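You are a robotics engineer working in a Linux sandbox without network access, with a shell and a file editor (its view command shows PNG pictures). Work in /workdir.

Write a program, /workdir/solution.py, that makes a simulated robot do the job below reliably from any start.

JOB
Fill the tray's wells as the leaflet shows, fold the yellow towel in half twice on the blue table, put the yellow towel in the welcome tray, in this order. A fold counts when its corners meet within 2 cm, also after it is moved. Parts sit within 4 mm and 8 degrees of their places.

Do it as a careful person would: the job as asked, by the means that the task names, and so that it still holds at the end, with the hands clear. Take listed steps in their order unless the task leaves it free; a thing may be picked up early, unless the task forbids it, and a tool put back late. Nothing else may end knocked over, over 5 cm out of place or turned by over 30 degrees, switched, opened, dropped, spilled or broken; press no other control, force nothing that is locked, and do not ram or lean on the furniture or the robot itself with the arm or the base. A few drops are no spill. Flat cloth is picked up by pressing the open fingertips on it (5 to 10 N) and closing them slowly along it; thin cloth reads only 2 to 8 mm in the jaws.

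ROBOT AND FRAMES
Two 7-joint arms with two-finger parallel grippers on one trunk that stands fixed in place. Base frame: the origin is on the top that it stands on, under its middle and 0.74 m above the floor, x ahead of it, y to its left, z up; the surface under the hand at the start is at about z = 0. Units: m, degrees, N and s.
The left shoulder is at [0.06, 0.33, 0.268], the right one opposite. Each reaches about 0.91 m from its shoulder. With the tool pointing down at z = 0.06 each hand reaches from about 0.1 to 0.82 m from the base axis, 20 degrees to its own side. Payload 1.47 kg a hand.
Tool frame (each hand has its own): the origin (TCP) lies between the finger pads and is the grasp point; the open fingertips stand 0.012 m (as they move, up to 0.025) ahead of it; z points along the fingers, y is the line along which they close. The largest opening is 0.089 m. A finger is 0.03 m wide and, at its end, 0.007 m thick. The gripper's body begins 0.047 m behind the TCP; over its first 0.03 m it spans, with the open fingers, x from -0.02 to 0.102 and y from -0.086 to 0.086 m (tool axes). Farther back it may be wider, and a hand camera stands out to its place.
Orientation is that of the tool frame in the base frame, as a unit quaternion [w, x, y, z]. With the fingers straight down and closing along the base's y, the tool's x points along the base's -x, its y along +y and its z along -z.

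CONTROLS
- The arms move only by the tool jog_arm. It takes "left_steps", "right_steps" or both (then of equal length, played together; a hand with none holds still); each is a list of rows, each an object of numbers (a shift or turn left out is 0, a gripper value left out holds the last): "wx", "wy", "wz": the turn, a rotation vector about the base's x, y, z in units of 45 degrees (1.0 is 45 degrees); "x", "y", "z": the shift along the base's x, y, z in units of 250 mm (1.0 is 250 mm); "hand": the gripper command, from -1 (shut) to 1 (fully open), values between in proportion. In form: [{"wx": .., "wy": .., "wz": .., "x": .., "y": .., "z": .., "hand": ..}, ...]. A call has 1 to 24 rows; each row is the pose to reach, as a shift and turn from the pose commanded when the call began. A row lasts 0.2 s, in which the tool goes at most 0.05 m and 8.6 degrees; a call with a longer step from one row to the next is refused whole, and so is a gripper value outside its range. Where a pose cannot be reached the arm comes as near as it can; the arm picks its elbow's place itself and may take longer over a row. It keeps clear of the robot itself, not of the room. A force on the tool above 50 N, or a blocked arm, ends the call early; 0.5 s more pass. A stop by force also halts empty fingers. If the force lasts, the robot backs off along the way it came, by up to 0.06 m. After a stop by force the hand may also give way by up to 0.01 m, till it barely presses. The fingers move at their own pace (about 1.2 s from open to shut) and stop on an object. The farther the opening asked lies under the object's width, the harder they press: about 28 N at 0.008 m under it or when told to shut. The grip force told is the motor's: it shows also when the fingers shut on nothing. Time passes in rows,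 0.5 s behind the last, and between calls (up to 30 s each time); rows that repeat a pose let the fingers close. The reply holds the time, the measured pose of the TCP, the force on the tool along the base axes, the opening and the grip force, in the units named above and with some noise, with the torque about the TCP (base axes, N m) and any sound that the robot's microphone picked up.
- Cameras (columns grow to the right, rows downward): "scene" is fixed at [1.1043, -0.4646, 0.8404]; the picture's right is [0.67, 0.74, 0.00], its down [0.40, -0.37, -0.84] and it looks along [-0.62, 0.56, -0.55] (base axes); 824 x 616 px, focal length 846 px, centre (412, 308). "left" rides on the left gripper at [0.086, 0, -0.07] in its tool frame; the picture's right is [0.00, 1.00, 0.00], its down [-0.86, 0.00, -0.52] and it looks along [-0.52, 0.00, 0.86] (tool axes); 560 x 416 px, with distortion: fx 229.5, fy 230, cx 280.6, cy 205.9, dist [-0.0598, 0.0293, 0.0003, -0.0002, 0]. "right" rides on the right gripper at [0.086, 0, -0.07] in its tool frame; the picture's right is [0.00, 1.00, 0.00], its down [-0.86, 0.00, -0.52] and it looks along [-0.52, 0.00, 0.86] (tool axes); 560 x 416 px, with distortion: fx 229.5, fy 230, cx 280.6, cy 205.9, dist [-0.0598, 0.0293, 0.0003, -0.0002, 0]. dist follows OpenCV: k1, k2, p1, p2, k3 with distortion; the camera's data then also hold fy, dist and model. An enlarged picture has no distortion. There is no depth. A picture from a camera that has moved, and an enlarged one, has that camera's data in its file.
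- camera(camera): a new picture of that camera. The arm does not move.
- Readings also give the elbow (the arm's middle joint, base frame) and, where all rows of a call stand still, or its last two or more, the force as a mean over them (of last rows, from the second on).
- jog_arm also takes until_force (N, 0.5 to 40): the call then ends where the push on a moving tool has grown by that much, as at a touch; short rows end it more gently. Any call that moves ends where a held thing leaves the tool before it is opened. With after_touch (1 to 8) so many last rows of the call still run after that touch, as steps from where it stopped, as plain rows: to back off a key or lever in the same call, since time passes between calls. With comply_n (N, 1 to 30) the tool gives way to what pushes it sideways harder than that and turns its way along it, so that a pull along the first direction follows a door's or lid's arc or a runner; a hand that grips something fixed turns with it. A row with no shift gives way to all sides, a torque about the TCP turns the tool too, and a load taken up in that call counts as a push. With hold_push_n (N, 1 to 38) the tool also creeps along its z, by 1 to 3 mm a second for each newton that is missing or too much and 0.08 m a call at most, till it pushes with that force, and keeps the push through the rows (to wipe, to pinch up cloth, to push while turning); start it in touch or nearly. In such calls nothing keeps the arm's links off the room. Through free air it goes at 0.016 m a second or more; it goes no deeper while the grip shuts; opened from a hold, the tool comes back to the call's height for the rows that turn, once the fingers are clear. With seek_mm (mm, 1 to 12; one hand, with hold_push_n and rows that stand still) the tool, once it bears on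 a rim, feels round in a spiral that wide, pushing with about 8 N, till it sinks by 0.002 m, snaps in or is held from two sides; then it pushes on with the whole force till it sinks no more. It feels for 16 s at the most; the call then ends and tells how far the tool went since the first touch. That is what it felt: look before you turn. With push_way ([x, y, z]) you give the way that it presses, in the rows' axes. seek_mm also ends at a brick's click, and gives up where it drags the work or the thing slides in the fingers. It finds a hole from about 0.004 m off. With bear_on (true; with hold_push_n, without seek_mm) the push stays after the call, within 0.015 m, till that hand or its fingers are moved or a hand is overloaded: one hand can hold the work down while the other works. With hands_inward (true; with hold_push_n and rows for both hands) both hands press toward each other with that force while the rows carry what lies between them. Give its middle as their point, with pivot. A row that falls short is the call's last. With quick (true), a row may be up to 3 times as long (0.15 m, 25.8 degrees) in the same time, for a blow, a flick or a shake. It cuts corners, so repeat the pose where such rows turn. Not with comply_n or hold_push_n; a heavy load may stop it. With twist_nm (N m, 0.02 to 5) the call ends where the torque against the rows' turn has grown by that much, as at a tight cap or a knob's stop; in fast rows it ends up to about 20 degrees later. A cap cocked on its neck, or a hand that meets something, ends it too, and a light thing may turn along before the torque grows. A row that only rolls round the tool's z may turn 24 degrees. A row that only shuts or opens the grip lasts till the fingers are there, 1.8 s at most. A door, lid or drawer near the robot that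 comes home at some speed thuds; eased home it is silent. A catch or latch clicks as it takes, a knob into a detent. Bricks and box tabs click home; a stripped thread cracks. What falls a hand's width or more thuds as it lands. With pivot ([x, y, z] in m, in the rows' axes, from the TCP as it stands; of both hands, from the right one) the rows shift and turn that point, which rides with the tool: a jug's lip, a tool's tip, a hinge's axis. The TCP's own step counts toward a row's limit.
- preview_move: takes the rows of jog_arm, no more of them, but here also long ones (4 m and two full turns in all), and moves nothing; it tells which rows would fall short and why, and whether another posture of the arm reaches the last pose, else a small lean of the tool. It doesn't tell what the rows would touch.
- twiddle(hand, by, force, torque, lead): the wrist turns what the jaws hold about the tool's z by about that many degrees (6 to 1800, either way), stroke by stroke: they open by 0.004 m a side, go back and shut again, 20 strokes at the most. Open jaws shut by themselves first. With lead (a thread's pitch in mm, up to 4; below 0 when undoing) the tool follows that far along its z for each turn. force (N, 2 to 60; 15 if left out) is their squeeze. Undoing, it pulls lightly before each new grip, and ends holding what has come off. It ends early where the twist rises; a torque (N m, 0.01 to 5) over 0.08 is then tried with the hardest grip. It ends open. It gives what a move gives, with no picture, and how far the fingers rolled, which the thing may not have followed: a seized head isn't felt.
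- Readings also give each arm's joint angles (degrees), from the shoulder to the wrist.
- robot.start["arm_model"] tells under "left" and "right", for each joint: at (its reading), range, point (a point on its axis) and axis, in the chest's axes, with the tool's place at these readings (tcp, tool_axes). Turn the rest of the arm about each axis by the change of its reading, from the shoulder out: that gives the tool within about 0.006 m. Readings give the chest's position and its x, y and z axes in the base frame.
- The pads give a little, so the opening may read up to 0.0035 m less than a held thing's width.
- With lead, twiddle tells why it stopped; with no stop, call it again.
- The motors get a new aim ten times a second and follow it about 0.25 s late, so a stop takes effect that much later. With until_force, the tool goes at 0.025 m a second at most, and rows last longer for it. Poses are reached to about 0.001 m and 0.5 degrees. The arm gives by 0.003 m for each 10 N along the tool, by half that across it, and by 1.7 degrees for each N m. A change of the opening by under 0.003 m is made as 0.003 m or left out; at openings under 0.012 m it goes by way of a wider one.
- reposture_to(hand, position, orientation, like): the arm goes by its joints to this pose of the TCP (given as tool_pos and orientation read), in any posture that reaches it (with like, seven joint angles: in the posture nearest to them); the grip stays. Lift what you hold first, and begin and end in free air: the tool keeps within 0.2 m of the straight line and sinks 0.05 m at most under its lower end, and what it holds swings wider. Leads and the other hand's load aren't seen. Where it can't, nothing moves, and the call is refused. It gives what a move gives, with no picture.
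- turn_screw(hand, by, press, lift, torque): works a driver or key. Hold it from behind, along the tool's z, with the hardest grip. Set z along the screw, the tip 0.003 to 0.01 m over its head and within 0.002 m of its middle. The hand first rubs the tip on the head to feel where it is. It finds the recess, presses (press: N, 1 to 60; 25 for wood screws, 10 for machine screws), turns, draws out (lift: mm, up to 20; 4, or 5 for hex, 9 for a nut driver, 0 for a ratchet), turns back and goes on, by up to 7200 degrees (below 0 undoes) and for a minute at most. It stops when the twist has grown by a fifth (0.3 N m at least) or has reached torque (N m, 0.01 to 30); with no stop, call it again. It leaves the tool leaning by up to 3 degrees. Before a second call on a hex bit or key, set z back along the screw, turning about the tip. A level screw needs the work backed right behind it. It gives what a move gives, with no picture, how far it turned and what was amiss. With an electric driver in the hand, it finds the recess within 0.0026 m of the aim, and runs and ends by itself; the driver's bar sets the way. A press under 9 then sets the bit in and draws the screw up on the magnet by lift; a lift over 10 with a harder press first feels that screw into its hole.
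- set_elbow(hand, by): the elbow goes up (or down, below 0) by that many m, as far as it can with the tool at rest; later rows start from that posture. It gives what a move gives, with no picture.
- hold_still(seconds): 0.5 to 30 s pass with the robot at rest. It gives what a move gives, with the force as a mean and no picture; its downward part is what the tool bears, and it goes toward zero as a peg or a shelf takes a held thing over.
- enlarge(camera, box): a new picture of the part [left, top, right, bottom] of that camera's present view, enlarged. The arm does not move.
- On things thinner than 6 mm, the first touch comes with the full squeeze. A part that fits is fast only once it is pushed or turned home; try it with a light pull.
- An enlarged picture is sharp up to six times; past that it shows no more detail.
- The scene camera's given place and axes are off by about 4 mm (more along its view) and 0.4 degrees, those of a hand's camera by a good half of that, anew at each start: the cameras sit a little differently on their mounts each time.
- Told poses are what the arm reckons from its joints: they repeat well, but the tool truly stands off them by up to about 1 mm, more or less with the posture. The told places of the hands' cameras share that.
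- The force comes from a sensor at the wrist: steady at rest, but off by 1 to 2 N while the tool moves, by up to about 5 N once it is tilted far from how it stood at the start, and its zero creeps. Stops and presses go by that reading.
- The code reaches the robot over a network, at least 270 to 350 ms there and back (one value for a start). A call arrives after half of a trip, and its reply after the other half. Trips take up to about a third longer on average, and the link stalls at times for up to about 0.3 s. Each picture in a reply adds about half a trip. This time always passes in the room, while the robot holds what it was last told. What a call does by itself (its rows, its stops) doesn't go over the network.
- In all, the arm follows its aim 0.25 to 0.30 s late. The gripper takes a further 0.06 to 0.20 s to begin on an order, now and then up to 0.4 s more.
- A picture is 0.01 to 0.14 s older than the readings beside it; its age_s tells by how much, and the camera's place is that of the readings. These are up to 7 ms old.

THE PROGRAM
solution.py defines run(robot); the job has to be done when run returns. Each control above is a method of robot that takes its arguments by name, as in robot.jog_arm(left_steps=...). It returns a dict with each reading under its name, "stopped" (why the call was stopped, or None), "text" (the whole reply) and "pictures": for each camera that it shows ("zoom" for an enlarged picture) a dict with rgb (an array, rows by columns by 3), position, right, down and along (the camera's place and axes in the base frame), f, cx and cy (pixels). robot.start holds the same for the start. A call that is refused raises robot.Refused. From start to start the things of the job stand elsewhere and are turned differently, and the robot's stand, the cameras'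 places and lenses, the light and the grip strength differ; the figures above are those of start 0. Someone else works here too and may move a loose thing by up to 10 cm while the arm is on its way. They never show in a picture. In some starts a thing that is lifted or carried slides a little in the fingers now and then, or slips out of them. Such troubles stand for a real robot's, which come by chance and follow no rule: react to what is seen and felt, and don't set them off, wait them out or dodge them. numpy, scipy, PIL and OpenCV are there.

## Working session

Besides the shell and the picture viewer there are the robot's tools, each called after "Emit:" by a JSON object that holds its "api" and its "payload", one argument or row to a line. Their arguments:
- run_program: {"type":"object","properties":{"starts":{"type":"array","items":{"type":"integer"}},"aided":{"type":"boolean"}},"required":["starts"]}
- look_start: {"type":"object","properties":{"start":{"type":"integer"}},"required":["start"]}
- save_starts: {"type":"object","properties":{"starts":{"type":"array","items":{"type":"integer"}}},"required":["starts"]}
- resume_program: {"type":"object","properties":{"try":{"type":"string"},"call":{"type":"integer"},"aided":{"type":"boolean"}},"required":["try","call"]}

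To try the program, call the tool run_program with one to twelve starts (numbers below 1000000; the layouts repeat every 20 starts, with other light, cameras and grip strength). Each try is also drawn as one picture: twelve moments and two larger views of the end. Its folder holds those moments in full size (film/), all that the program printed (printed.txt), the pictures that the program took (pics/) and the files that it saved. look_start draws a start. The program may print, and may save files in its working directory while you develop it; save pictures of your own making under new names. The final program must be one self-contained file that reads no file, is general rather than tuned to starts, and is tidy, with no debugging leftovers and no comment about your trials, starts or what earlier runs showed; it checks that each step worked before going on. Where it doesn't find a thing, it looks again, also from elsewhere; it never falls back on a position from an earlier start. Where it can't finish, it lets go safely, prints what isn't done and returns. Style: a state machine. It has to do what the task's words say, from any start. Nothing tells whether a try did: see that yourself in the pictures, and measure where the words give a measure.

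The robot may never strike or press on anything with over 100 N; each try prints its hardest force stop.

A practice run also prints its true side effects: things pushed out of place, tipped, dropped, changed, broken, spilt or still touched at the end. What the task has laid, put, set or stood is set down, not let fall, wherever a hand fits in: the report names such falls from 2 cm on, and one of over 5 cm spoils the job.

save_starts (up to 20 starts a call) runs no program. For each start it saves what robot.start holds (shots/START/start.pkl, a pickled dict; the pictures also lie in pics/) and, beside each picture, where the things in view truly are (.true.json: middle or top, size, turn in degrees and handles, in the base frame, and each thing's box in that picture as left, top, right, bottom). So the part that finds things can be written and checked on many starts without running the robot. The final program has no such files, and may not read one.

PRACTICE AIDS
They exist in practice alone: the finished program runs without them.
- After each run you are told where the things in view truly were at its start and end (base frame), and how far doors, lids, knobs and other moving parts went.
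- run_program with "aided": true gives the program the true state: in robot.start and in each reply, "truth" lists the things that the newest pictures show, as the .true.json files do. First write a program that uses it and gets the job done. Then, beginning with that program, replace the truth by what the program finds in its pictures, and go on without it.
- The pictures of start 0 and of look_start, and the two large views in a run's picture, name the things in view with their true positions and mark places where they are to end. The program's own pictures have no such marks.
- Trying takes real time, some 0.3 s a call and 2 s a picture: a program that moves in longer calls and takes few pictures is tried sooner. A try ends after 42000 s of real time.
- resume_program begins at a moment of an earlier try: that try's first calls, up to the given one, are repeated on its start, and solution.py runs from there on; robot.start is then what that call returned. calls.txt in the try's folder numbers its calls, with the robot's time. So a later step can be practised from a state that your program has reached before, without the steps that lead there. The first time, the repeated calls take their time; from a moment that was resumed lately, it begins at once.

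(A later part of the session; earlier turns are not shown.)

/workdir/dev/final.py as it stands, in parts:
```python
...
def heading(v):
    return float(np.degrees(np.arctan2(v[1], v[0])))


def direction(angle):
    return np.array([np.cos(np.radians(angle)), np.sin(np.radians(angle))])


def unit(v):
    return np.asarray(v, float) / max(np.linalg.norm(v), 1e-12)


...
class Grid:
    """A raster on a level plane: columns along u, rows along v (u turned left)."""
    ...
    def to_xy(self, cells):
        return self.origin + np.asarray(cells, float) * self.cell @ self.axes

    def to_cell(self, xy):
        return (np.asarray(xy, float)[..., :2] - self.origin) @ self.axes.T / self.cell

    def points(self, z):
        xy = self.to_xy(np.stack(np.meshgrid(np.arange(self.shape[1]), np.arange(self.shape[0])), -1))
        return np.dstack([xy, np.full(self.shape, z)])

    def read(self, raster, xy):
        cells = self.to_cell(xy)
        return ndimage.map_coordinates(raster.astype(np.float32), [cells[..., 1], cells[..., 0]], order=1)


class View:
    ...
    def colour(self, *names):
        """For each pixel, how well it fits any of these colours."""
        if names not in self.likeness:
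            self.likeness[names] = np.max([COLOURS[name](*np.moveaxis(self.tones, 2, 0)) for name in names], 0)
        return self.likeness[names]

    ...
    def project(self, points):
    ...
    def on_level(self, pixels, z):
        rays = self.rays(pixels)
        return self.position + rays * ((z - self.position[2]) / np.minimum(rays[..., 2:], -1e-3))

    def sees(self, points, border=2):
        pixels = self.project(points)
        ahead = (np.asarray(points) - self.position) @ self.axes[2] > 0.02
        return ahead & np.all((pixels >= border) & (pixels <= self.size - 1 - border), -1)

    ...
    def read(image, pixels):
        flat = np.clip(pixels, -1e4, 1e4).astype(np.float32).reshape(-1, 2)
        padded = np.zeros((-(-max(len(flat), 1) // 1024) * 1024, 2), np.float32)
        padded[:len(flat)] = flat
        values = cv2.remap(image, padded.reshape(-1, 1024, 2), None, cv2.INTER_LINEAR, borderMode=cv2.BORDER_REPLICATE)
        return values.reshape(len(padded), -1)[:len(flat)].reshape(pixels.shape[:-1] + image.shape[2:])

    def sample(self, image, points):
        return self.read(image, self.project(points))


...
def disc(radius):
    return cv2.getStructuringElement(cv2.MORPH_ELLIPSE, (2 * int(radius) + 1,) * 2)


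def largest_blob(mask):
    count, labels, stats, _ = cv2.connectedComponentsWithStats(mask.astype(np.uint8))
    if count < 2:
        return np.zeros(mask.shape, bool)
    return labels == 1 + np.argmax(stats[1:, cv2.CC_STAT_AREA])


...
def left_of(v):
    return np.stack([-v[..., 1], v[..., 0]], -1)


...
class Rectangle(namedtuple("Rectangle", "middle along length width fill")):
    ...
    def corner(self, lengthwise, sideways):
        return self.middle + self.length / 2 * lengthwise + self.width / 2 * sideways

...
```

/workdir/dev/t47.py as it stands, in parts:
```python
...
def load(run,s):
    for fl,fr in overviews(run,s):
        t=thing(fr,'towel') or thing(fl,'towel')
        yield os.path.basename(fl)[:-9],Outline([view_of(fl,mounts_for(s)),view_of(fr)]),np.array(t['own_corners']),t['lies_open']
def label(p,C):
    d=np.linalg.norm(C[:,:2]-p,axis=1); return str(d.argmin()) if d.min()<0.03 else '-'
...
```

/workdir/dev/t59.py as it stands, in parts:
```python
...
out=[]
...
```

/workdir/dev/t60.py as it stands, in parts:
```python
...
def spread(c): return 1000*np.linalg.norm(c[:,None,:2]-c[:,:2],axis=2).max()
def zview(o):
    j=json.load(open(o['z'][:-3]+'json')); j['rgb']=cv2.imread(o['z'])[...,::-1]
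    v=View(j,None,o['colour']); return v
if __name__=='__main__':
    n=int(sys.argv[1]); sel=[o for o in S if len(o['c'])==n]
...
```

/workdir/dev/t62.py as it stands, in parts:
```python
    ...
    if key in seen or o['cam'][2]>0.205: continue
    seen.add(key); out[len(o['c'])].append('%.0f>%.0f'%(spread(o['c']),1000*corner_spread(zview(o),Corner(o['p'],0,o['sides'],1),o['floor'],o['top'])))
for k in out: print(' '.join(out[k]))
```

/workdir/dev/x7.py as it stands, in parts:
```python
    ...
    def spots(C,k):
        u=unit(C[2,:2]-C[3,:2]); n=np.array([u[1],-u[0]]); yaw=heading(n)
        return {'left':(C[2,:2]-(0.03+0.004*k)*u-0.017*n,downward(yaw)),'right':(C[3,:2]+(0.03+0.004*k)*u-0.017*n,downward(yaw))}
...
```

```bash
cd /workdir; for r in 048 049 050 051 052 053 054; do echo == $r; cat runs/${r}_start34/printed.txt | cut -c1-170; done; cat dev/queue.txt; ls runs/055_start34/pics | tr '\n' ' '; grep -n "" runs/055_start34/log.txt | sed -n 1,60p | cut -c1-170
```

```text
== 048
fine=1
pre D20 0,0,0 6,-4,3 -12,5,14 -10,-1,20
packet: 0.270 by 0.164, fill 0.89
4 CHECK_PACKET > STOW D20 0,0,0 6,-3,3 -12,4,14 -10,-2,20 at 56,-504 9
  peel 0.0105 75,-23,7 74,-16,-1 86,9,12 73,32,7
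  over 0.0105 73,-8,6 73,-2,-3 71,43,16 60,53,9
  lay 0.0105 70,-21,1 71,-10,-3 84,-6,11 83,13,11
  lay 0.0105 52,-45,2 70,-11,-3 83,-7,12 83,12,11
  lay 0.0105 70,-27,10 67,-22,2 85,-2,19 83,9,13
  lay 0.0105 72,-19,10 70,-15,1 85,0,17 82,7,10
29 STOW > CHECK_STOWED D30 0,0,9 4,0,15 -22,14,21 -20,12,27 at 0,0 208
packet: 0.252 by 0.161, fill 0.92
36 CHECK_STOWED > DONE D30 0,0,9 4,0,15 -23,13,21 -20,12,27 at -2,-10 225
== 049
fine=0
packet: 0.270 by 0.164, fill 0.89
  grip 0.0105 74,-30,5 69,-26,-6 82,-11,5 76,3,-3
  peel 0.0101 77,-22,7 76,-15,-1 87,6,11 79,22,6
  over 0.0097 75,-7,7 74,-2,-1 67,50,19 55,57,12
  lay 0.0101 74,-17,11 72,-14,1 85,2,18 81,8,10
packet: 0.254 by 0.161, fill 0.91
31 CHECK_STOWED > DONE D30 0,0,9 4,0,15 -23,12,21 -20,11,27 at -2,-9 252
== 050
carry_lean=42,mid=42,lean=42,touch=0.035
packet: 0.270 by 0.164, fill 0.89
  grip 0.0105 -74,29,4 -69,26,-6 -82,12,5 -76,-2,-4
  peel 0.0101 -75,25,7 -74,20,-1 -87,-4,10 -77,-25,6
  over 0.0101 -74,29,5 -76,15,-2 -86,-10,10 -73,-33,6
  lay 0.0101 -76,25,11 -73,22,2 -86,2,13 -79,-7,4
packet: 0.265 by 0.169, fill 0.90
30 CHECK_STOWED > DONE D26 0,0,9 4,0,15 -20,9,21 -16,4,28 at -7,-19 208
== 051
touch=0.052
packet: 0.270 by 0.164, fill 0.89
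  grip 0.0105 73,-29,5 68,-25,-5 82,-10,5 75,5,-3
  peel 0.0101 75,-24,7 74,-17,-1 85,9,11 78,19,6
  over 0.0101 73,-14,6 72,-7,-2 76,37,16 66,48,11
  lay 0.0101 44,-43,12 35,-35,8 61,-19,31 80,3,14
packet: 0.268 by 0.161, fill 0.88
31 CHECK_STOWED > DONE D51 0,0,10 -3,-12,16 -35,13,14 -37,25,34 at 9,-4 278
== 052
grip=(-0.024,0.034,18)
packet: 0.270 by 0.164, fill 0.89
  grip 0.0105 -74,28,6 -71,22,-6 -82,11,5 -75,-5,-5
  lay 0.0101 -75,25,11 -72,22,0 -86,3,12 -78,-11,2
packet: 0.261 by 0.167, fill 0.93
28 CHECK_STOWED > DONE D25 0,0,9 7,1,15 -17,10,22 -10,5,28 at -6,-14 228
== 053
touch=0.015
packet: 0.271 by 0.164, fill 0.89
  grip 0.0105 -73,30,4 -68,26,-6 -82,12,6 -76,-2,-3
  lay 0.0101 -75,25,12 -73,22,3 -84,9,13 -78,-4,6
packet: 0.263 by 0.168, fill 0.90
28 CHECK_STOWED > DONE D18 0,0,9 5,1,15 -11,10,21 -12,5,28 at -8,-18 219
== 054
touch=0.012,grip=(-0.022,0.03,25)
packet: 0.270 by 0.164, fill 0.89
  grip 0.0105 -75,29,3 -71,23,-8 -82,14,4 -75,-1,-5
  lay 0.0101 -77,23,10 -76,20,1 -86,10,12 -79,-2,3
packet: 0.260 by 0.167, fill 0.92
28 CHECK_STOWED > DONE D19 0,0,9 5,0,15 -12,9,21 -9,4,28 at -6,-14 232
touch=0.012,short=0.028,grip=(-0.022,0.03,25)
335_scene.json 335_scene.png 335_scene.true.json 338_left.json 338_left.png 338_left.true.json 342_left.json 342_left.png 342_left.true.json 343_zoom.json 343_zoom.png 343_zoom.true.json 347_left.json 347_left.png 347_left.true.json 351_left.json 351_left.png 351_left.true.json 352_zoom.json 352_zoom.png 352_zoom.true.json 356_left.json 356_left.png 356_left.true.json 364_left.json 364_left.png 364_left.true.json 368_left.json 368_left.png 368_left.true.json 376_left.json 376_left.png 376_left.true.json 382_left.json 382_left.png 382_left.true.json 386_left.json 386_left.png 386_left.true.json 387_zoom.json 387_zoom.png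 387_zoom.true.json 390_left.json 390_left.png 390_left.true.json 391_right.json 391_right.png 391_right.true.json 397_left.json 397_left.png 397_left.true.json 412_scene.json 412_scene.png 412_scene.true.json 1:1 t=521/3 camera {'camera': 'scene'} 
2:2 t=521/5 preview_move {'left_steps': 14}  every row is in reach
3:3 t=526/15 jog_arm {'left_steps': 13}  |l [0.456, 0.1704, 0.2299] o=0.0848 F=[0.0, 0.3, 0.2] e=0.11
4:4 t=526/17 camera {'camera': 'left'} 
5:5 t=526/19 preview_move {'left_steps': 10}  every row is in reach
6:6 t=529/23 jog_arm {'left_steps': 6}  |l [0.5043, 0.1442, 0.2158] o=0.0848 F=[0.2, 0.2, 0.5] e=0.12
7:7 t=530/27 jog_arm {'left_steps': 3}  |l [0.5034, 0.1451, 0.1149] o=0.0848 F=[-0.1, 0.3, 0.7] e=0.16
8:8 t=530/29 camera {'camera': 'left'} 
9:9 t=530/31 enlarge {'camera': 'left', 'box': [181, 55, 373, 199]} 
10:10 t=533/35 jog_arm {'left_steps': 3}  |l [0.5032, 0.1459, 0.2144] o=0.0848 F=[0.0, 0.1, 0.3] e=0.12
11:# CHECK_PACKET 10
12:11 t=533/36 preview_move {'left_steps': 7}  every row is in reach
13:12 t=535/41 jog_arm {'left_steps': 6}  |l [0.443, 0.1711, 0.2303] o=0.0848 F=[-0.2, 0.1, 0.4] e=0.10
14:13 t=535/43 camera {'camera': 'left'} 
15:14 t=535/45 preview_move {'left_steps': 10}  every row is in reach
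16:15 t=538/51 jog_arm {'left_steps': 6}  |l [0.4961, 0.1314, 0.2148] o=0.0848 F=[0.2, 0.3, 0.3] e=0.12
17:16 t=540/55 jog_arm {'left_steps': 3}  |l [0.4965, 0.1327, 0.1157] o=0.0848 F=[-0.1, -0.1, 0.7] e=0.16
18:17 t=540/58 camera {'camera': 'left'} 
19:18 t=540/60 enlarge {'camera': 'left', 'box': [158, 59, 350, 203]} 
20:19 t=542/64 jog_arm {'left_steps': 3}  |l [0.4959, 0.1318, 0.2153] o=0.0848 F=[-0.1, -0.1, 0.3] e=0.12
21:# SLIDE 19
22:20 t=542/65 preview_move {'left_steps': 24}  every row is in reach
23:21 t=547/76 jog_arm {'left_steps': 19}  |l [0.4126, 0.1652, 0.1344] o=0.0848 F=[0.1, 0.0, 0.3] e=0.07
24:22 t=547/78 camera {'camera': 'left'} 
25:23 t=549/82 jog_arm {'left_steps': 2}  |l [0.4129, 0.1642, 0.0551] o=0.0848 F=[0.2, 0.2, 0.7] e=0.13
26:24 t=551/96 jog_arm {'left_steps': 10, 'until_force': 3}  |l [0.4132, 0.164, 0.0303] o=0.0853 F=[0.3, 0.1, 2.8] e=0.15 stopped in row 7 (left hand): the force on the t
27:25 t=556/153 jog_arm {'left_steps': 20, 'hold_push_n': 4}  |l [0.4235, 0.1703, 0.029] o=0.0853 F=[-0.8, -0.9, 4.4] e=0.15
28:26 t=558/165 jog_arm {'left_steps': 3}  |l [0.4239, 0.1708, 0.1286] o=0.0848 F=[0.1, 0.1, 0.5] e=0.08
29:# CHECK_PACKET 26
30:27 t=558/166 preview_move {'left_steps': 14}  every row is in reach
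31:28 t=561/178 jog_arm {'left_steps': 13}  |l [0.4542, 0.1698, 0.2299] o=0.0848 F=[0.2, 0.1, 0.7] e=0.11
32:29 t=561/180 camera {'camera': 'left'} 
33:# STOW 29
34:30 t=565/193 reposture_to {'hand': 'left'}  |l [0.4756, 0.1852, 0.2601] o=0.0848 F=[-0.1, 0.0, 0.5] e=0.18
35:31 t=565/194 preview_move {'left_steps': 24}  every row is in reach
36:32 t=568/200 jog_arm {'left_steps': 5}  |l [0.5373, 0.1638, 0.0993] o=0.0888 F=[0.3, 0.1, 1.0] e=0.26
37:33 t=568/202 camera {'camera': 'left'} 
38:34 t=572/217 jog_arm {'left_steps': 12}  |l [0.5065, 0.1638, 0.0445] o=0.0888 F=[-0.6, 0.3, 0.1] e=0.32
39:35 t=574/242 jog_arm {'left_steps': 8}  |l [0.5041, 0.1643, 0.0551] o=0.0128 F=[0.2, 0.1, 0.5] e=0.25
40:36 t=576/267 jog_arm {'left_steps': 1}  |l [0.5043, 0.1643, 0.0551] o=0.0105 F=[0.3, -0.1, 0.6] e=0.26
41:37 t=579/308 jog_arm {'left_steps': 12}  |l [0.3649, 0.1644, 0.4001] o=0.0105 F=[-0.1, 0.1, -0.5] e=-0.01
42:38 t=579/313 preview_move {'left_steps': 24}  every row is in reach
43:39 t=585/386 jog_arm {'left_steps': 21}  |l [0.3142, 0.6877, 0.4006] o=0.0105 F=[-0.1, 0.1, 0.0] e=0.06
44:40 t=585/394 camera {'camera': 'left'} 
45:41 t=590/455 jog_arm {'left_steps': 17}  |l [0.2089, 0.7119, 0.05] o=0.0105 F=[0.4, -0.1, 0.2] e=0.16
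46:42 t=591/474 jog_arm {'left_steps': 1}  |l [0.2088, 0.7121, 0.0499] o=0.0397 F=[0.1, 0.3, 0.2] e=0.16
47:43 t=594/492 jog_arm {'left_steps': 8}  |l [0.1832, 0.7234, 0.1701] o=0.0397 F=[0.3, 0.5, 0.2] e=0.10
48:# CHECK_STOWED 43
49:44 t=594/493 preview_move {'left_steps': 13}  every row is in reach
50:45 t=597/502 jog_arm {'left_steps': 12}  |l [0.3327, 0.6706, 0.23] o=0.0393 F=[-0.3, 0.1, 0.8] e=0.10
51:46 t=597/504 camera {'camera': 'left'} 
52:47 t=597/506 preview_move {'left_steps': 20}  every row is in reach
53:48 t=602/515 jog_arm {'left_steps': 16}  |l [0.2311, 0.7254, 0.2214] o=0.0393 F=[-0.3, 0.0, 0.4] e=0.04
54:49 t=604/519 jog_arm {'left_steps': 3}  |l [0.2313, 0.7249, 0.1206] o=0.0397 F=[-0.2, 0.1, 0.6] e=0.09
55:50 t=604/521 camera {'camera': 'left'} 
56:51 t=604/523 enlarge {'camera': 'left', 'box': [167, 65, 359, 209]} 
57:52 t=606/527 jog_arm {'left_steps': 3}  |l [0.2315, 0.726, 0.2216] o=0.0393 F=[0.1, 0.4, 0.6] e=0.04
58:# VIEW_TOWEL 52
59:53 t=611/539 jog_arm {'left_steps': 16, 'right_steps': 16}  |l [0.4497, 0.1715, 0.3299] o=0.0456 F=[-0.4, 0.2, 0.5] e=0.11 |r [0.4495, -0.1704, 0.3298] o=0.0451 F=[-0.
60:54 t=611/541 camera {'camera': 'left'} 
```

```bash
cd /workdir; python3 - <<'E'
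import json,numpy as np
for r,fs in (('055',['338_left','347_left','364_left','368_left','376_left','382_left','387_zoom']),):
  for f in fs:
    T=json.load(open(f'runs/{r}_start34/pics/{f}.true.json')); t=[x for x in T if 'towel' in x['name']]
    if t: print(f,(np.array(t[0]['own_corners'])*1000).round().astype(int).tolist(),t[0].get('centre'))
E
grep -h "^1[0-3] \|^[5-9] " runs/054_start34/log.txt | cut -c1-120; W=1500 python3 dev/mm.py 3 055_start34/3[4-8]*zoom*  055_start34/412* 055_start34/382* 055_start34/338* 2>&1 | tail -3; cat dev/mm.py
```

```text
338_left [[535, 100, 14], [553, 109, 3], [547, 105, 0], [537, 106, 20]] [0.422, 0.166, 0.013]
347_left [[535, 100, 14], [553, 109, 3], [547, 105, 0], [537, 106, 20]] [0.422, 0.166, 0.013]
364_left [[542, 100, 12], [557, 109, -8], [550, 106, -10], [545, 106, 17]] [0.432, 0.172, 0.012]
368_left [[542, 100, 12], [557, 109, -8], [550, 106, -10], [545, 106, 17]] [0.432, 0.172, 0.012]
376_left [[346, 744, 398], [329, 736, 415], [323, 740, 405], [360, 727, 408]] [0.317, 0.682, 0.287]
382_left [[222, 775, 21], [199, 771, 14], [210, 770, 9], [223, 775, 28]] [0.299, 0.667, 0.019]
387_zoom [[222, 775, 21], [199, 771, 14], [210, 770, 9], [223, 775, 28]] [0.299, 0.667, 0.019]
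5 t=526/14 preview_move {'left_steps': 24}  every row is in reach
6 t=530/20 jog_arm {'left_steps': 13}  |l [0.5372, 0.1848, 0.1006] o=0.0888 F=[-0.1, 0.1, 0.6] e=0.25
7 t=530/21 camera {'camera': 'left'} 
8 t=534/32 jog_arm {'left_steps': 12}  |l [0.5069, 0.1852, 0.0439] o=0.0888 F=[-0.2, -0.1, 0.5] e=0.32
9 t=537/48 jog_arm {'left_steps': 8}  |l [0.5038, 0.1854, 0.0552] o=0.0128 F=[0.3, 0.0, 0.7] e=0.25
10 t=539/65 jog_arm {'left_steps': 1}  |l [0.504, 0.1857, 0.055] o=0.0105 F=[0.1, 0.1, 0.5] e=0.25
11 t=539/69 camera {'camera': 'scene'} 
12 t=539/75 enlarge {'camera': 'scene', 'box': [347, 373, 561, 533]} 
13 t=543/105 jog_arm {'left_steps': 12}  |l [0.3647, 0.1849, 0.4011] o=0.0105 F=[0.1, 0.1, -0.1] e=-0.00
    return _nx.concatenate(arrs, 0, dtype=dtype, casting=casting)
           ~~~~~~~~~~~~~~~^^^^^^^^^^^^^^^^^^^^^^^^^^^^^^^^^^^^^^^
ValueError: need at least one array to concatenate
import sys,glob,cv2,numpy as np,os
cols=int(sys.argv[1]); fs=[]
for a in sys.argv[2:]:
    run,pat,sl=(a.split('/')+['',':'])[:3]; sl=sl or ':'
    for d in (sorted(glob.glob(f'/workdir/runs/{run}*'),key=lambda d:int(d.split('start')[1])) if run!='last' else sorted(glob.glob('/workdir/runs/*'))[-1:]):
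        f=[f for f in sorted(glob.glob(d+'/pics/*.png')) if not os.path.basename(f).startswith('000') and any(p in os.path.basename(f) for p in pat.split(','))]
        try: x=eval('f['+sl+']')
        except IndexError: continue
        fs+=x if isinstance(x,list) else [x]
w=int(os.environ.get('W',1600))//cols; h=w*3//4; ims=[]
for f in fs:
    im=cv2.resize(cv2.imread(f),(w,h),interpolation=cv2.INTER_AREA); cv2.putText(im,f.split('/')[3].replace('_start','s')+' '+os.path.basename(f)[:-4],(4,16),0,0.5,(0,0,255),1); ims.append(im)
while len(ims)%cols: ims.append(np.zeros_like(ims[0]))
cv2.imwrite('/workdir/view/a.jpg',np.vstack([np.hstack(ims[i:i+cols]) for i in range(0,len(ims),cols)]),[1,88]); print(len(fs))
```

```bash
cd /workdir; W=1500 python3 dev/mm.py 3 055/zoom 055/338,347,342,351,382,412; python3 - <<'E'
import json,numpy as np,glob
f=sorted(glob.glob('runs/054_start34/pics/*left.true.json'))[0]
t=[x for x in json.load(open(f)) if 'towel' in x['name']][0]; print(t)
E
```

```text
9
{'name': 'yellow towel', 'centre': [0.422, 0.166, 0.013], 'corners': [[0.295, 0.232, 0.007], [0.31, 0.084, 0.02], [0.553, 0.109, 0.003], [0.532, 0.254, 0.002]], 'top_z': 0.039, 'own_corners': [[0.535, 0.1, 0.014], [0.553, 0.109, 0.003], [0.547, 0.105, 0.0], [0.537, 0.106, 0.02]], 'lies_open': 0.26}
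```

View /workdir/view/a.jpg

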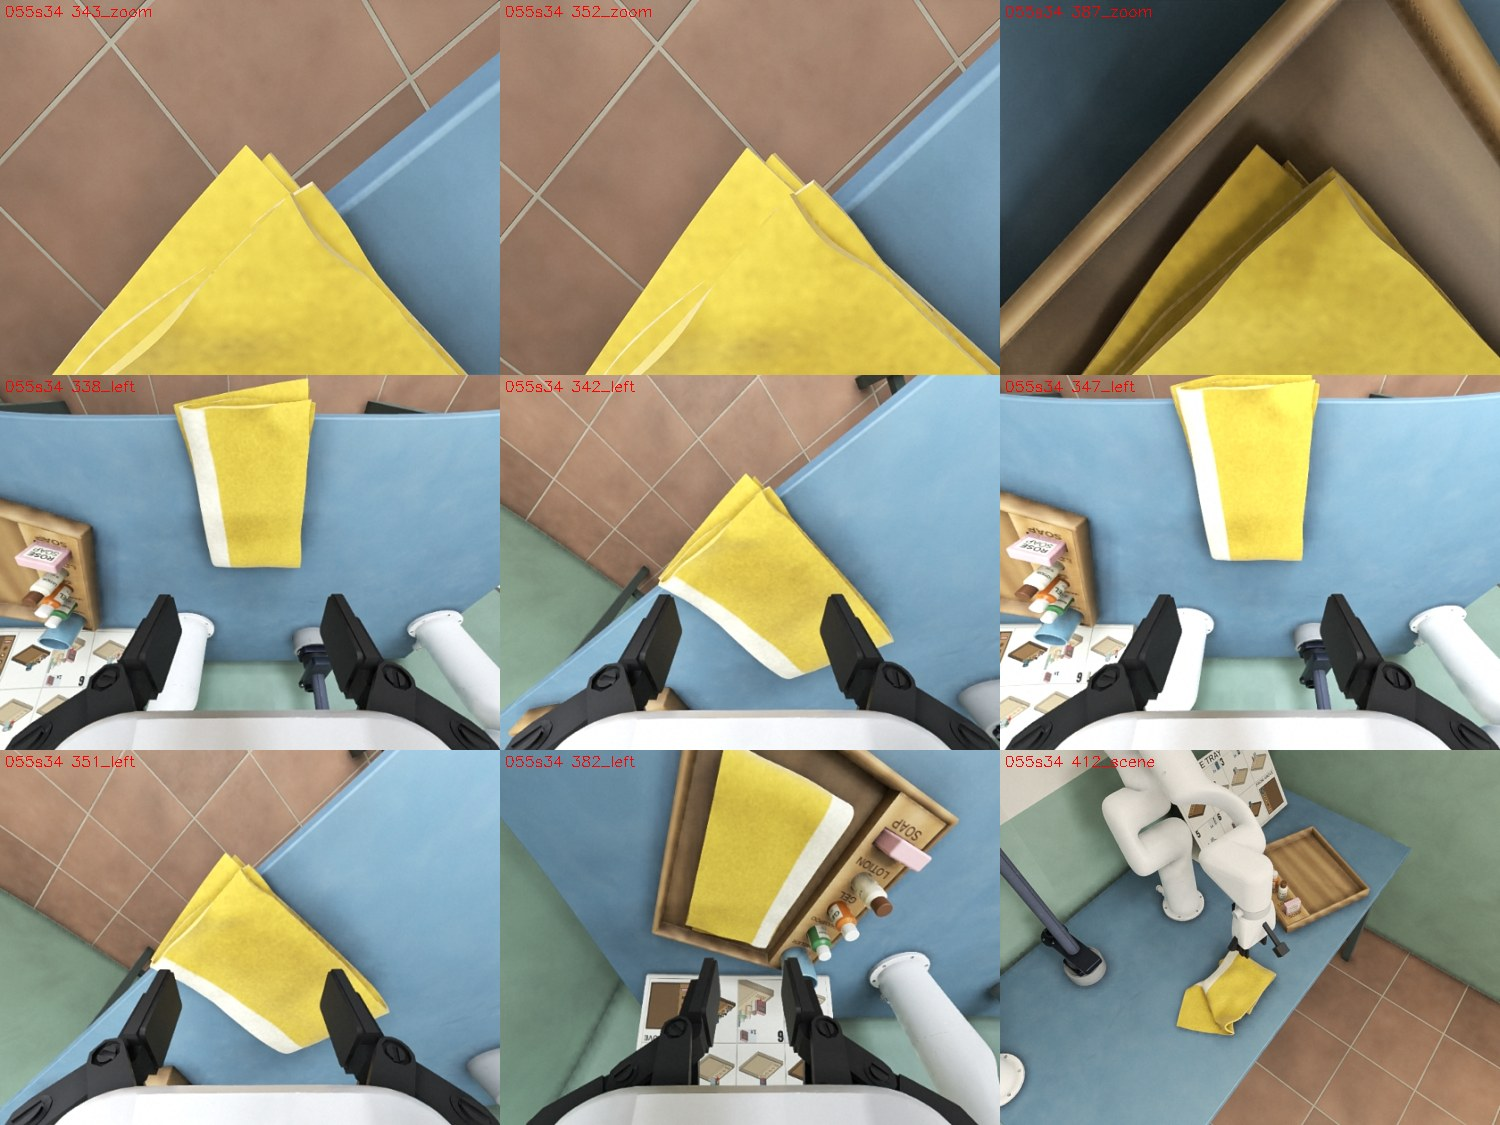

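```bash
cd /workdir/dev; python3 t59.py | tail -1; cat > t65.py <<'E'
from t60 import *
TH=float(os.environ.get('TH',0.0125)); OP=int(os.environ.get('OP',8))
def spread2(view, corner, floor, top, dbg=None):
    inward=unit(sum(corner.sides)); grid=Grid(corner.p+0.012*inward,(0.08,0.08),0.00025,heading(inward)-45); spots=grid.points(top)
    tones=view.sample(view.tones,spots); seen=view.sees(spots)
    cloth=largest_blob(cv2.morphologyEx(((view.sample(view.colour('yellow','stripe') if 0 else view.colour('yellow'),spots)>0.5)&seen).astype(np.uint8),cv2.MORPH_CLOSE,disc(4)))
    cloth=ndimage.binary_fill_holes(cloth)
    slopes=np.stack([ndimage.gaussian_filter(tones,(1.6,1.6,0),order=o)-ndimage.gaussian_filter(tones,(8,8,0),order=o) for o in((0,1,0),(1,0,0))])
    edges=np.sqrt(((slopes*[0.6,0,1])**2).sum((0,3)))>TH
    face=largest_blob(cv2.morphologyEx((cloth&~edges).astype(np.uint8),cv2.MORPH_OPEN,disc(OP)))
    xy=spots[face][:,:2]; T=xy[(xy@inward).argmin()]-(0.0015+OP*0.0001)*inward
    ring=max(cv2.findContours(cloth.astype(np.uint8),cv2.RETR_EXTERNAL,cv2.CHAIN_APPROX_NONE)[0],key=len)
    ring=grid.to_xy(ring[::-1,0]); ahead,behind=np.roll(ring,-12,0)-ring,ring-np.roll(ring,12,0)
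    bends=np.degrees(np.arctan2((left_of(behind)*ahead).sum(1),(behind*ahead).sum(1)))
    ok=grid.read(ndimage.binary_erosion(seen,iterations=8),ring)>0.5
    tips=ring[(bends>50)&(bends==ndimage.maximum_filter1d(bends,13,mode='wrap'))&ok&(np.linalg.norm(ring-corner.p,axis=1)<0.045)]
    P=[T]+[t if np.linalg.norm(t-T)<0.004 else view.on_level(view.project(at(t,top)),floor+LAYER)[:2] for t in tips]
    P=np.array(P)
    if dbg is not None:
        im=view.sample(view.rgb,spots)[...,::-1].clip(0,255).astype(np.uint8).copy(); im[edges]=im[edges]*0.7+np.array([76,0,0]); im[face]=im[face]*0.8+np.array([0,50,0])
        for t in tips: cv2.circle(im,tuple(grid.to_cell(t).round().astype(int).tolist()),5,(0,0,0),1)
        cv2.circle(im,tuple(grid.to_cell(T).round().astype(int).tolist()),6,(255,0,255),2)
        for c in dbg['c']:
            r=c-view.position; q=view.position+r*(top-view.position[2])/r[2]; cv2.circle(im,tuple(grid.to_cell(q).round().astype(int).tolist()),3,(0,0,255),-1)
        dbg['im']=im
    return float(np.linalg.norm(P[:,None]-P,axis=2).max())
if __name__=='__main__':
    seen=set(); out={2:[],4:[]}; bad=[]
    for o in sorted(S,key=lambda o:(len(o['c']),spread(o['c']))):
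        key=(o['f'].split('/')[3],round(spread(o['c'])),round(o['cam'][2],2),round(o['cam'][0],1),round(o['cam'][1],1))
        if key in seen or o['cam'][2]>0.205: continue
        seen.add(key); e=1000*spread2(zview(o),Corner(o['p'],0,o['sides'],1),o['floor'],o['top'],o); D=spread(o['c'])
        outside=(o['cam'][:2]-o['p'])@np.array(o['sides']).T
        good=len(o['c'])==2 or outside.max()<-0.015
        if good: out[len(o['c'])].append('%.0f>%.0f'%(D,e))
        cv2.putText(o['im'],'%s %.0f>%.0f'%(key[0].replace('_start','/'),D,e),(5,20),0,0.6,(255,0,0),2)
        if good: bad.append((abs(D-e),o['im']))
    for k in out: print(' '.join(out[k]))
    ims=[b[1] for b in sorted(bad,key=lambda b:-b[0])[:15]]
    cv2.imwrite('/workdir/view/a.jpg',np.vstack([np.hstack(ims[k:k+5]) for k in range(0,len(ims),5)]))
E
python3 t65.py
```

```text
242 54 15
4>3 4>4 4>4 4>6 5>5 5>5 6>6 6>6 6>5 7>7 7>8 7>3 7>9 8>7 8>8 8>9 8>3 9>8 9>9 9>8 9>10 9>10 9>7 9>12 10>11 10>10 10>11 10>11 10>11 10>10 11>12 11>12 11>13 11>13 11>13 12>13 12>14 12>14 13>13 14>15 14>16 14>15 14>16 14>14 15>16 16>17 17>19 18>16 18>18 21>20 25>13 31>3 36>22
8>11 9>8 9>10 9>12 9>12 9>12 10>11 10>14 10>7 10>13 11>16 12>47 13>14 13>15 14>18 18>15 19>21 20>46 20>51 20>16 22>22 24>24 25>24 26>25 31>18
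```

View /workdir/view/a.jpg

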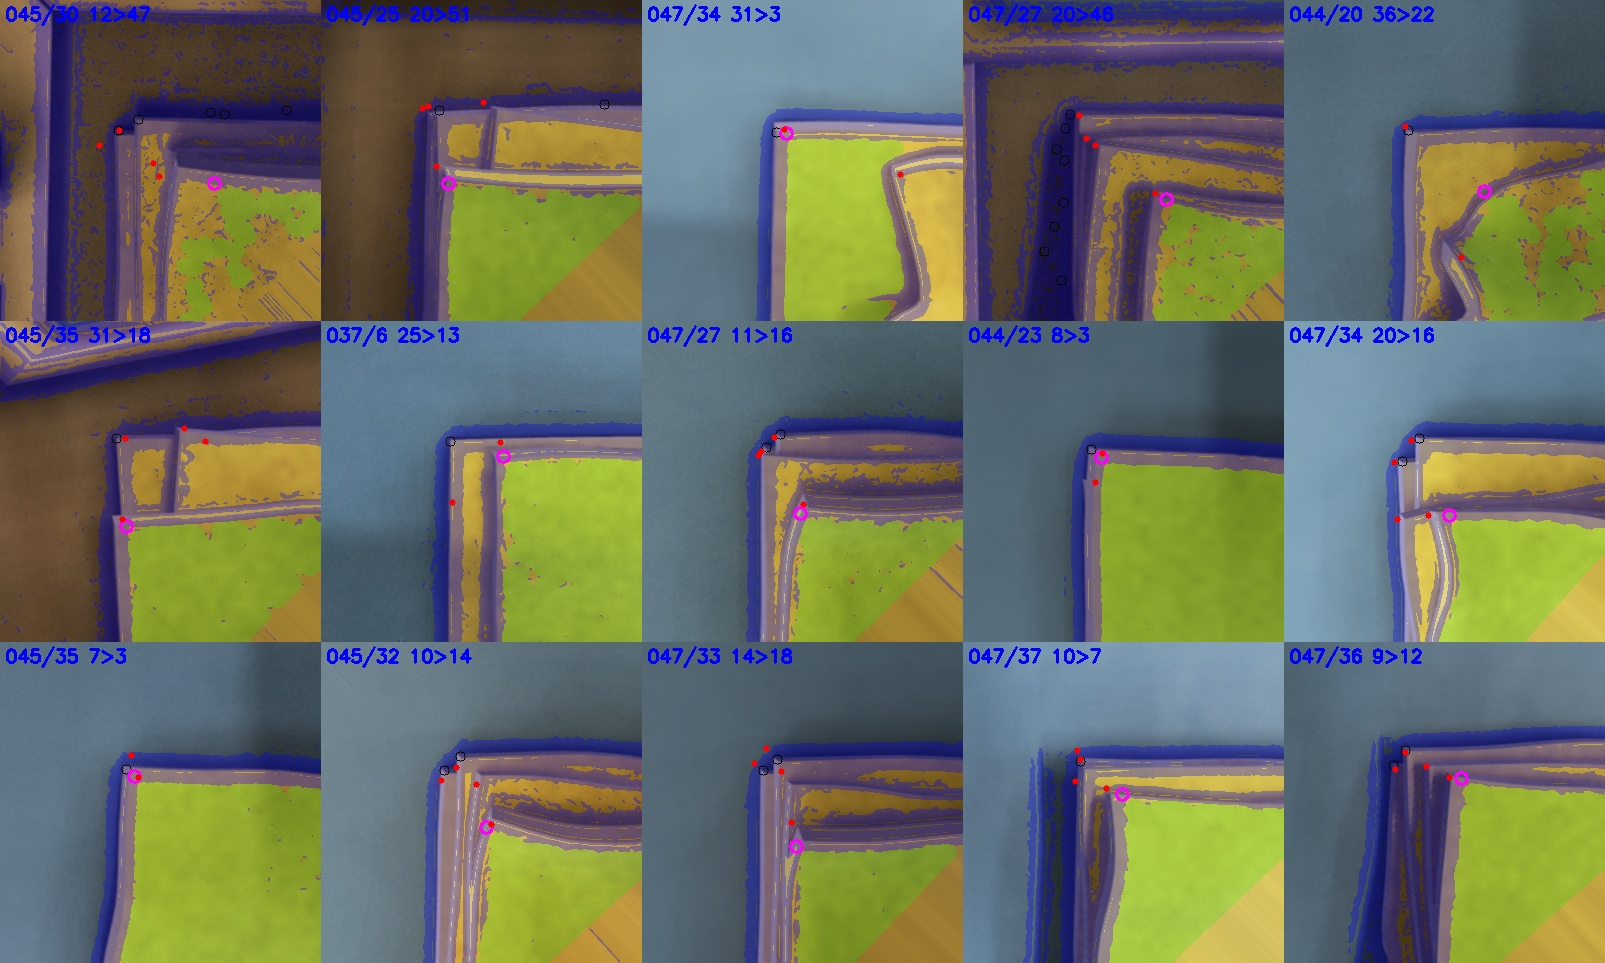

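```bash
cd /workdir/dev; python3 - <<'E'
s=open('t65.py').read()
a=s[s.index("    inward=unit"):s.index("    if dbg is not None")]
b='''    inward=unit(sum(corner.sides)); grid=Grid(corner.p+0.015*inward,(0.08,0.08),0.00025,heading(inward)-45); spots=grid.points(top)
    tones=view.sample(view.tones,spots); depth=(spots[...,:2]-corner.p)@inward
    cloth=(view.sample(view.colour('yellow'),spots)>0.5)&(tones[...,2]>np.median(tones[depth>0.03,2])-1.0)
    cloth=ndimage.binary_fill_holes(largest_blob(cv2.morphologyEx(cloth.astype(np.uint8),cv2.MORPH_CLOSE,disc(4))))
    fine,coarse=(np.stack(np.gradient(cv2.GaussianBlur(tones,(0,0),blur),axis=(0,1))) for blur in (1.5,8))
    contrast=np.sqrt((((fine-coarse)*[0.6,0,1])**2).sum((0,3)))
    edges=contrast>max(TH,float(os.environ.get('K',3))*np.median(contrast[cloth&view.sees(spots)]))
    faces,count=ndimage.label(cv2.morphologyEx((cloth&~edges).astype(np.uint8),cv2.MORPH_OPEN,disc(OP)))
    face=faces==1+np.argmax(ndimage.sum(np.exp(depth/0.006),faces,np.arange(count)+1))
    T=spots[face][depth[face].argmin(),:2]-0.003*inward
    tips=[spots[cloth][(spots[cloth][:,:2]@direction(heading(inward)+a)).argmin(),:2] for a in (-25,0,25)]
    P=np.array([T]+[t if np.linalg.norm(t-T)<0.004 else view.on_level(view.project(at(t,top)),floor+LAYER)[:2] for t in tips])
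'''
open('t65.py','w').write(s.replace(a,b))
E
python3 t65.py
```

```text
4>5 4>4 4>4 4>6 5>5 5>5 6>7 6>6 6>6 7>8 7>8 7>2 7>9 8>7 8>9 8>8 8>3 9>8 9>9 9>9 9>10 9>10 9>9 9>11 10>11 10>10 10>10 10>11 10>10 10>11 11>11 11>11 11>11 11>12 11>12 12>12 12>11 12>13 13>14 14>15 14>15 14>14 14>14 14>14 15>15 16>16 17>17 18>16 18>17 21>17 25>11 31>32 36>21
8>8 9>8 9>7 9>11 9>9 9>9 10>10 10>11 10>5 10>10 11>14 12>11 13>13 13>12 14>16 18>15 19>18 20>19 20>13 20>15 22>22 24>17 25>13 26>17 31>16
```

View /workdir/view/a.jpg

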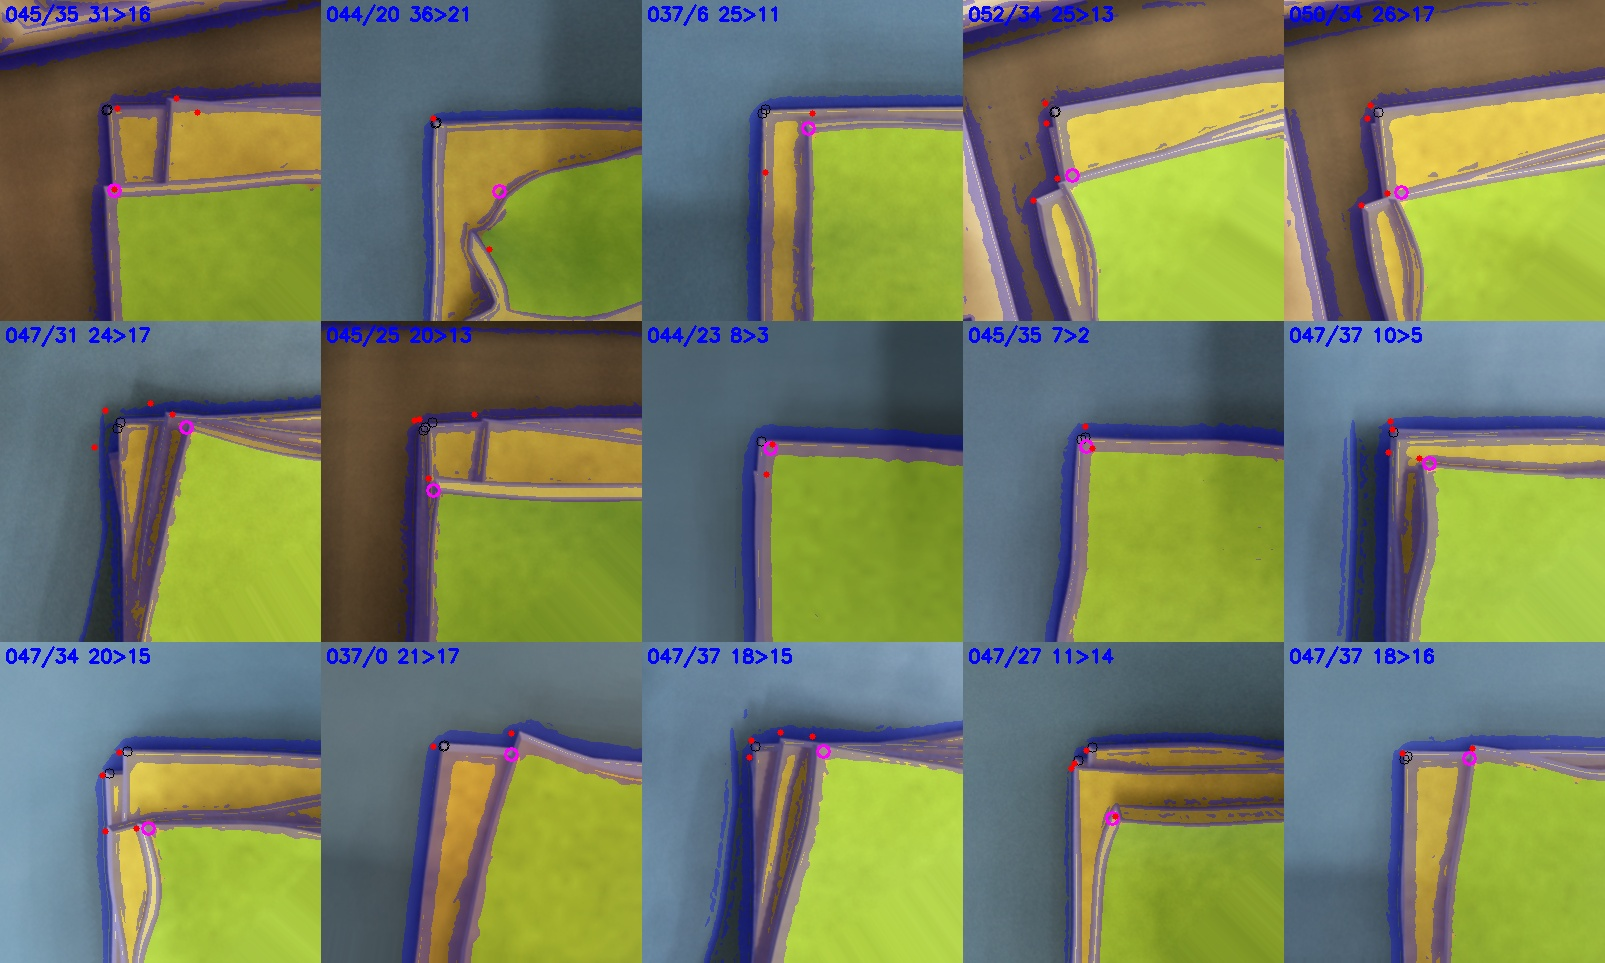

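```bash
cd /workdir/dev; python3 - <<'E'
s=open('t65.py').read()
a=s[s.index("    tips=[spots"):s.index("    P=np.array([T]")]
b='''    smooth=(cv2.GaussianBlur(cloth.astype(np.float32),(0,0),2)>0.5).astype(np.uint8)
    ring=grid.to_xy(max(cv2.findContours(smooth,cv2.RETR_EXTERNAL,cv2.CHAIN_APPROX_NONE)[0],key=len)[::-1,0])
    ahead,behind=np.roll(ring,-14,0)-ring,ring-np.roll(ring,14,0)
    bends=np.degrees(np.arctan2((left_of(behind)*ahead).sum(1),(behind*ahead).sum(1)))
    tips=list(ring[(bends>int(os.environ.get('B',45)))&(bends==ndimage.maximum_filter1d(bends,15,mode='wrap'))&(np.linalg.norm(ring-corner.p,axis=1)<0.035)])+[ring[(ring@inward).argmin()]]
'''
open('t65.py','w').write(s.replace(a,b))
E
B=35 python3 t65.py;  python3 t65.py
```

```text
4>5 4>5 4>2 4>5 5>6 5>5 6>7 6>7 6>6 7>7 7>8 7>2 7>8 8>7 8>9 8>8 8>2 9>9 9>8 9>9 9>10 9>10 9>8 9>11 10>10 10>10 10>10 10>11 10>10 10>10 11>10 11>11 11>11 11>11 11>12 12>12 12>11 12>13 13>13 14>15 14>14 14>14 14>14 14>13 15>14 16>16 17>16 18>16 18>16 21>21 25>11 31>31 36>21
8>8 9>8 9>7 9>11 9>9 9>9 10>10 10>11 10>5 10>10 11>14 12>10 13>14 13>12 14>16 18>15 19>18 20>19 20>13 20>15 22>21 24>24 25>24 26>27 31>30
4>2 4>5 4>2 4>5 5>6 5>5 6>7 6>7 6>6 7>7 7>8 7>2 7>8 8>7 8>9 8>8 8>2 9>9 9>8 9>9 9>10 9>10 9>8 9>11 10>10 10>10 10>10 10>11 10>10 10>10 11>10 11>11 11>11 11>11 11>12 12>12 12>11 12>13 13>13 14>15 14>14 14>14 14>14 14>13 15>14 16>16 17>16 18>16 18>16 21>21 25>11 31>31 36>21
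8>8 9>8 9>7 9>11 9>9 9>9 10>10 10>11 10>5 10>10 11>14 12>10 13>14 13>12 14>16 18>15 19>18 20>19 20>13 20>15 22>21 24>24 25>24 26>27 31>16
```

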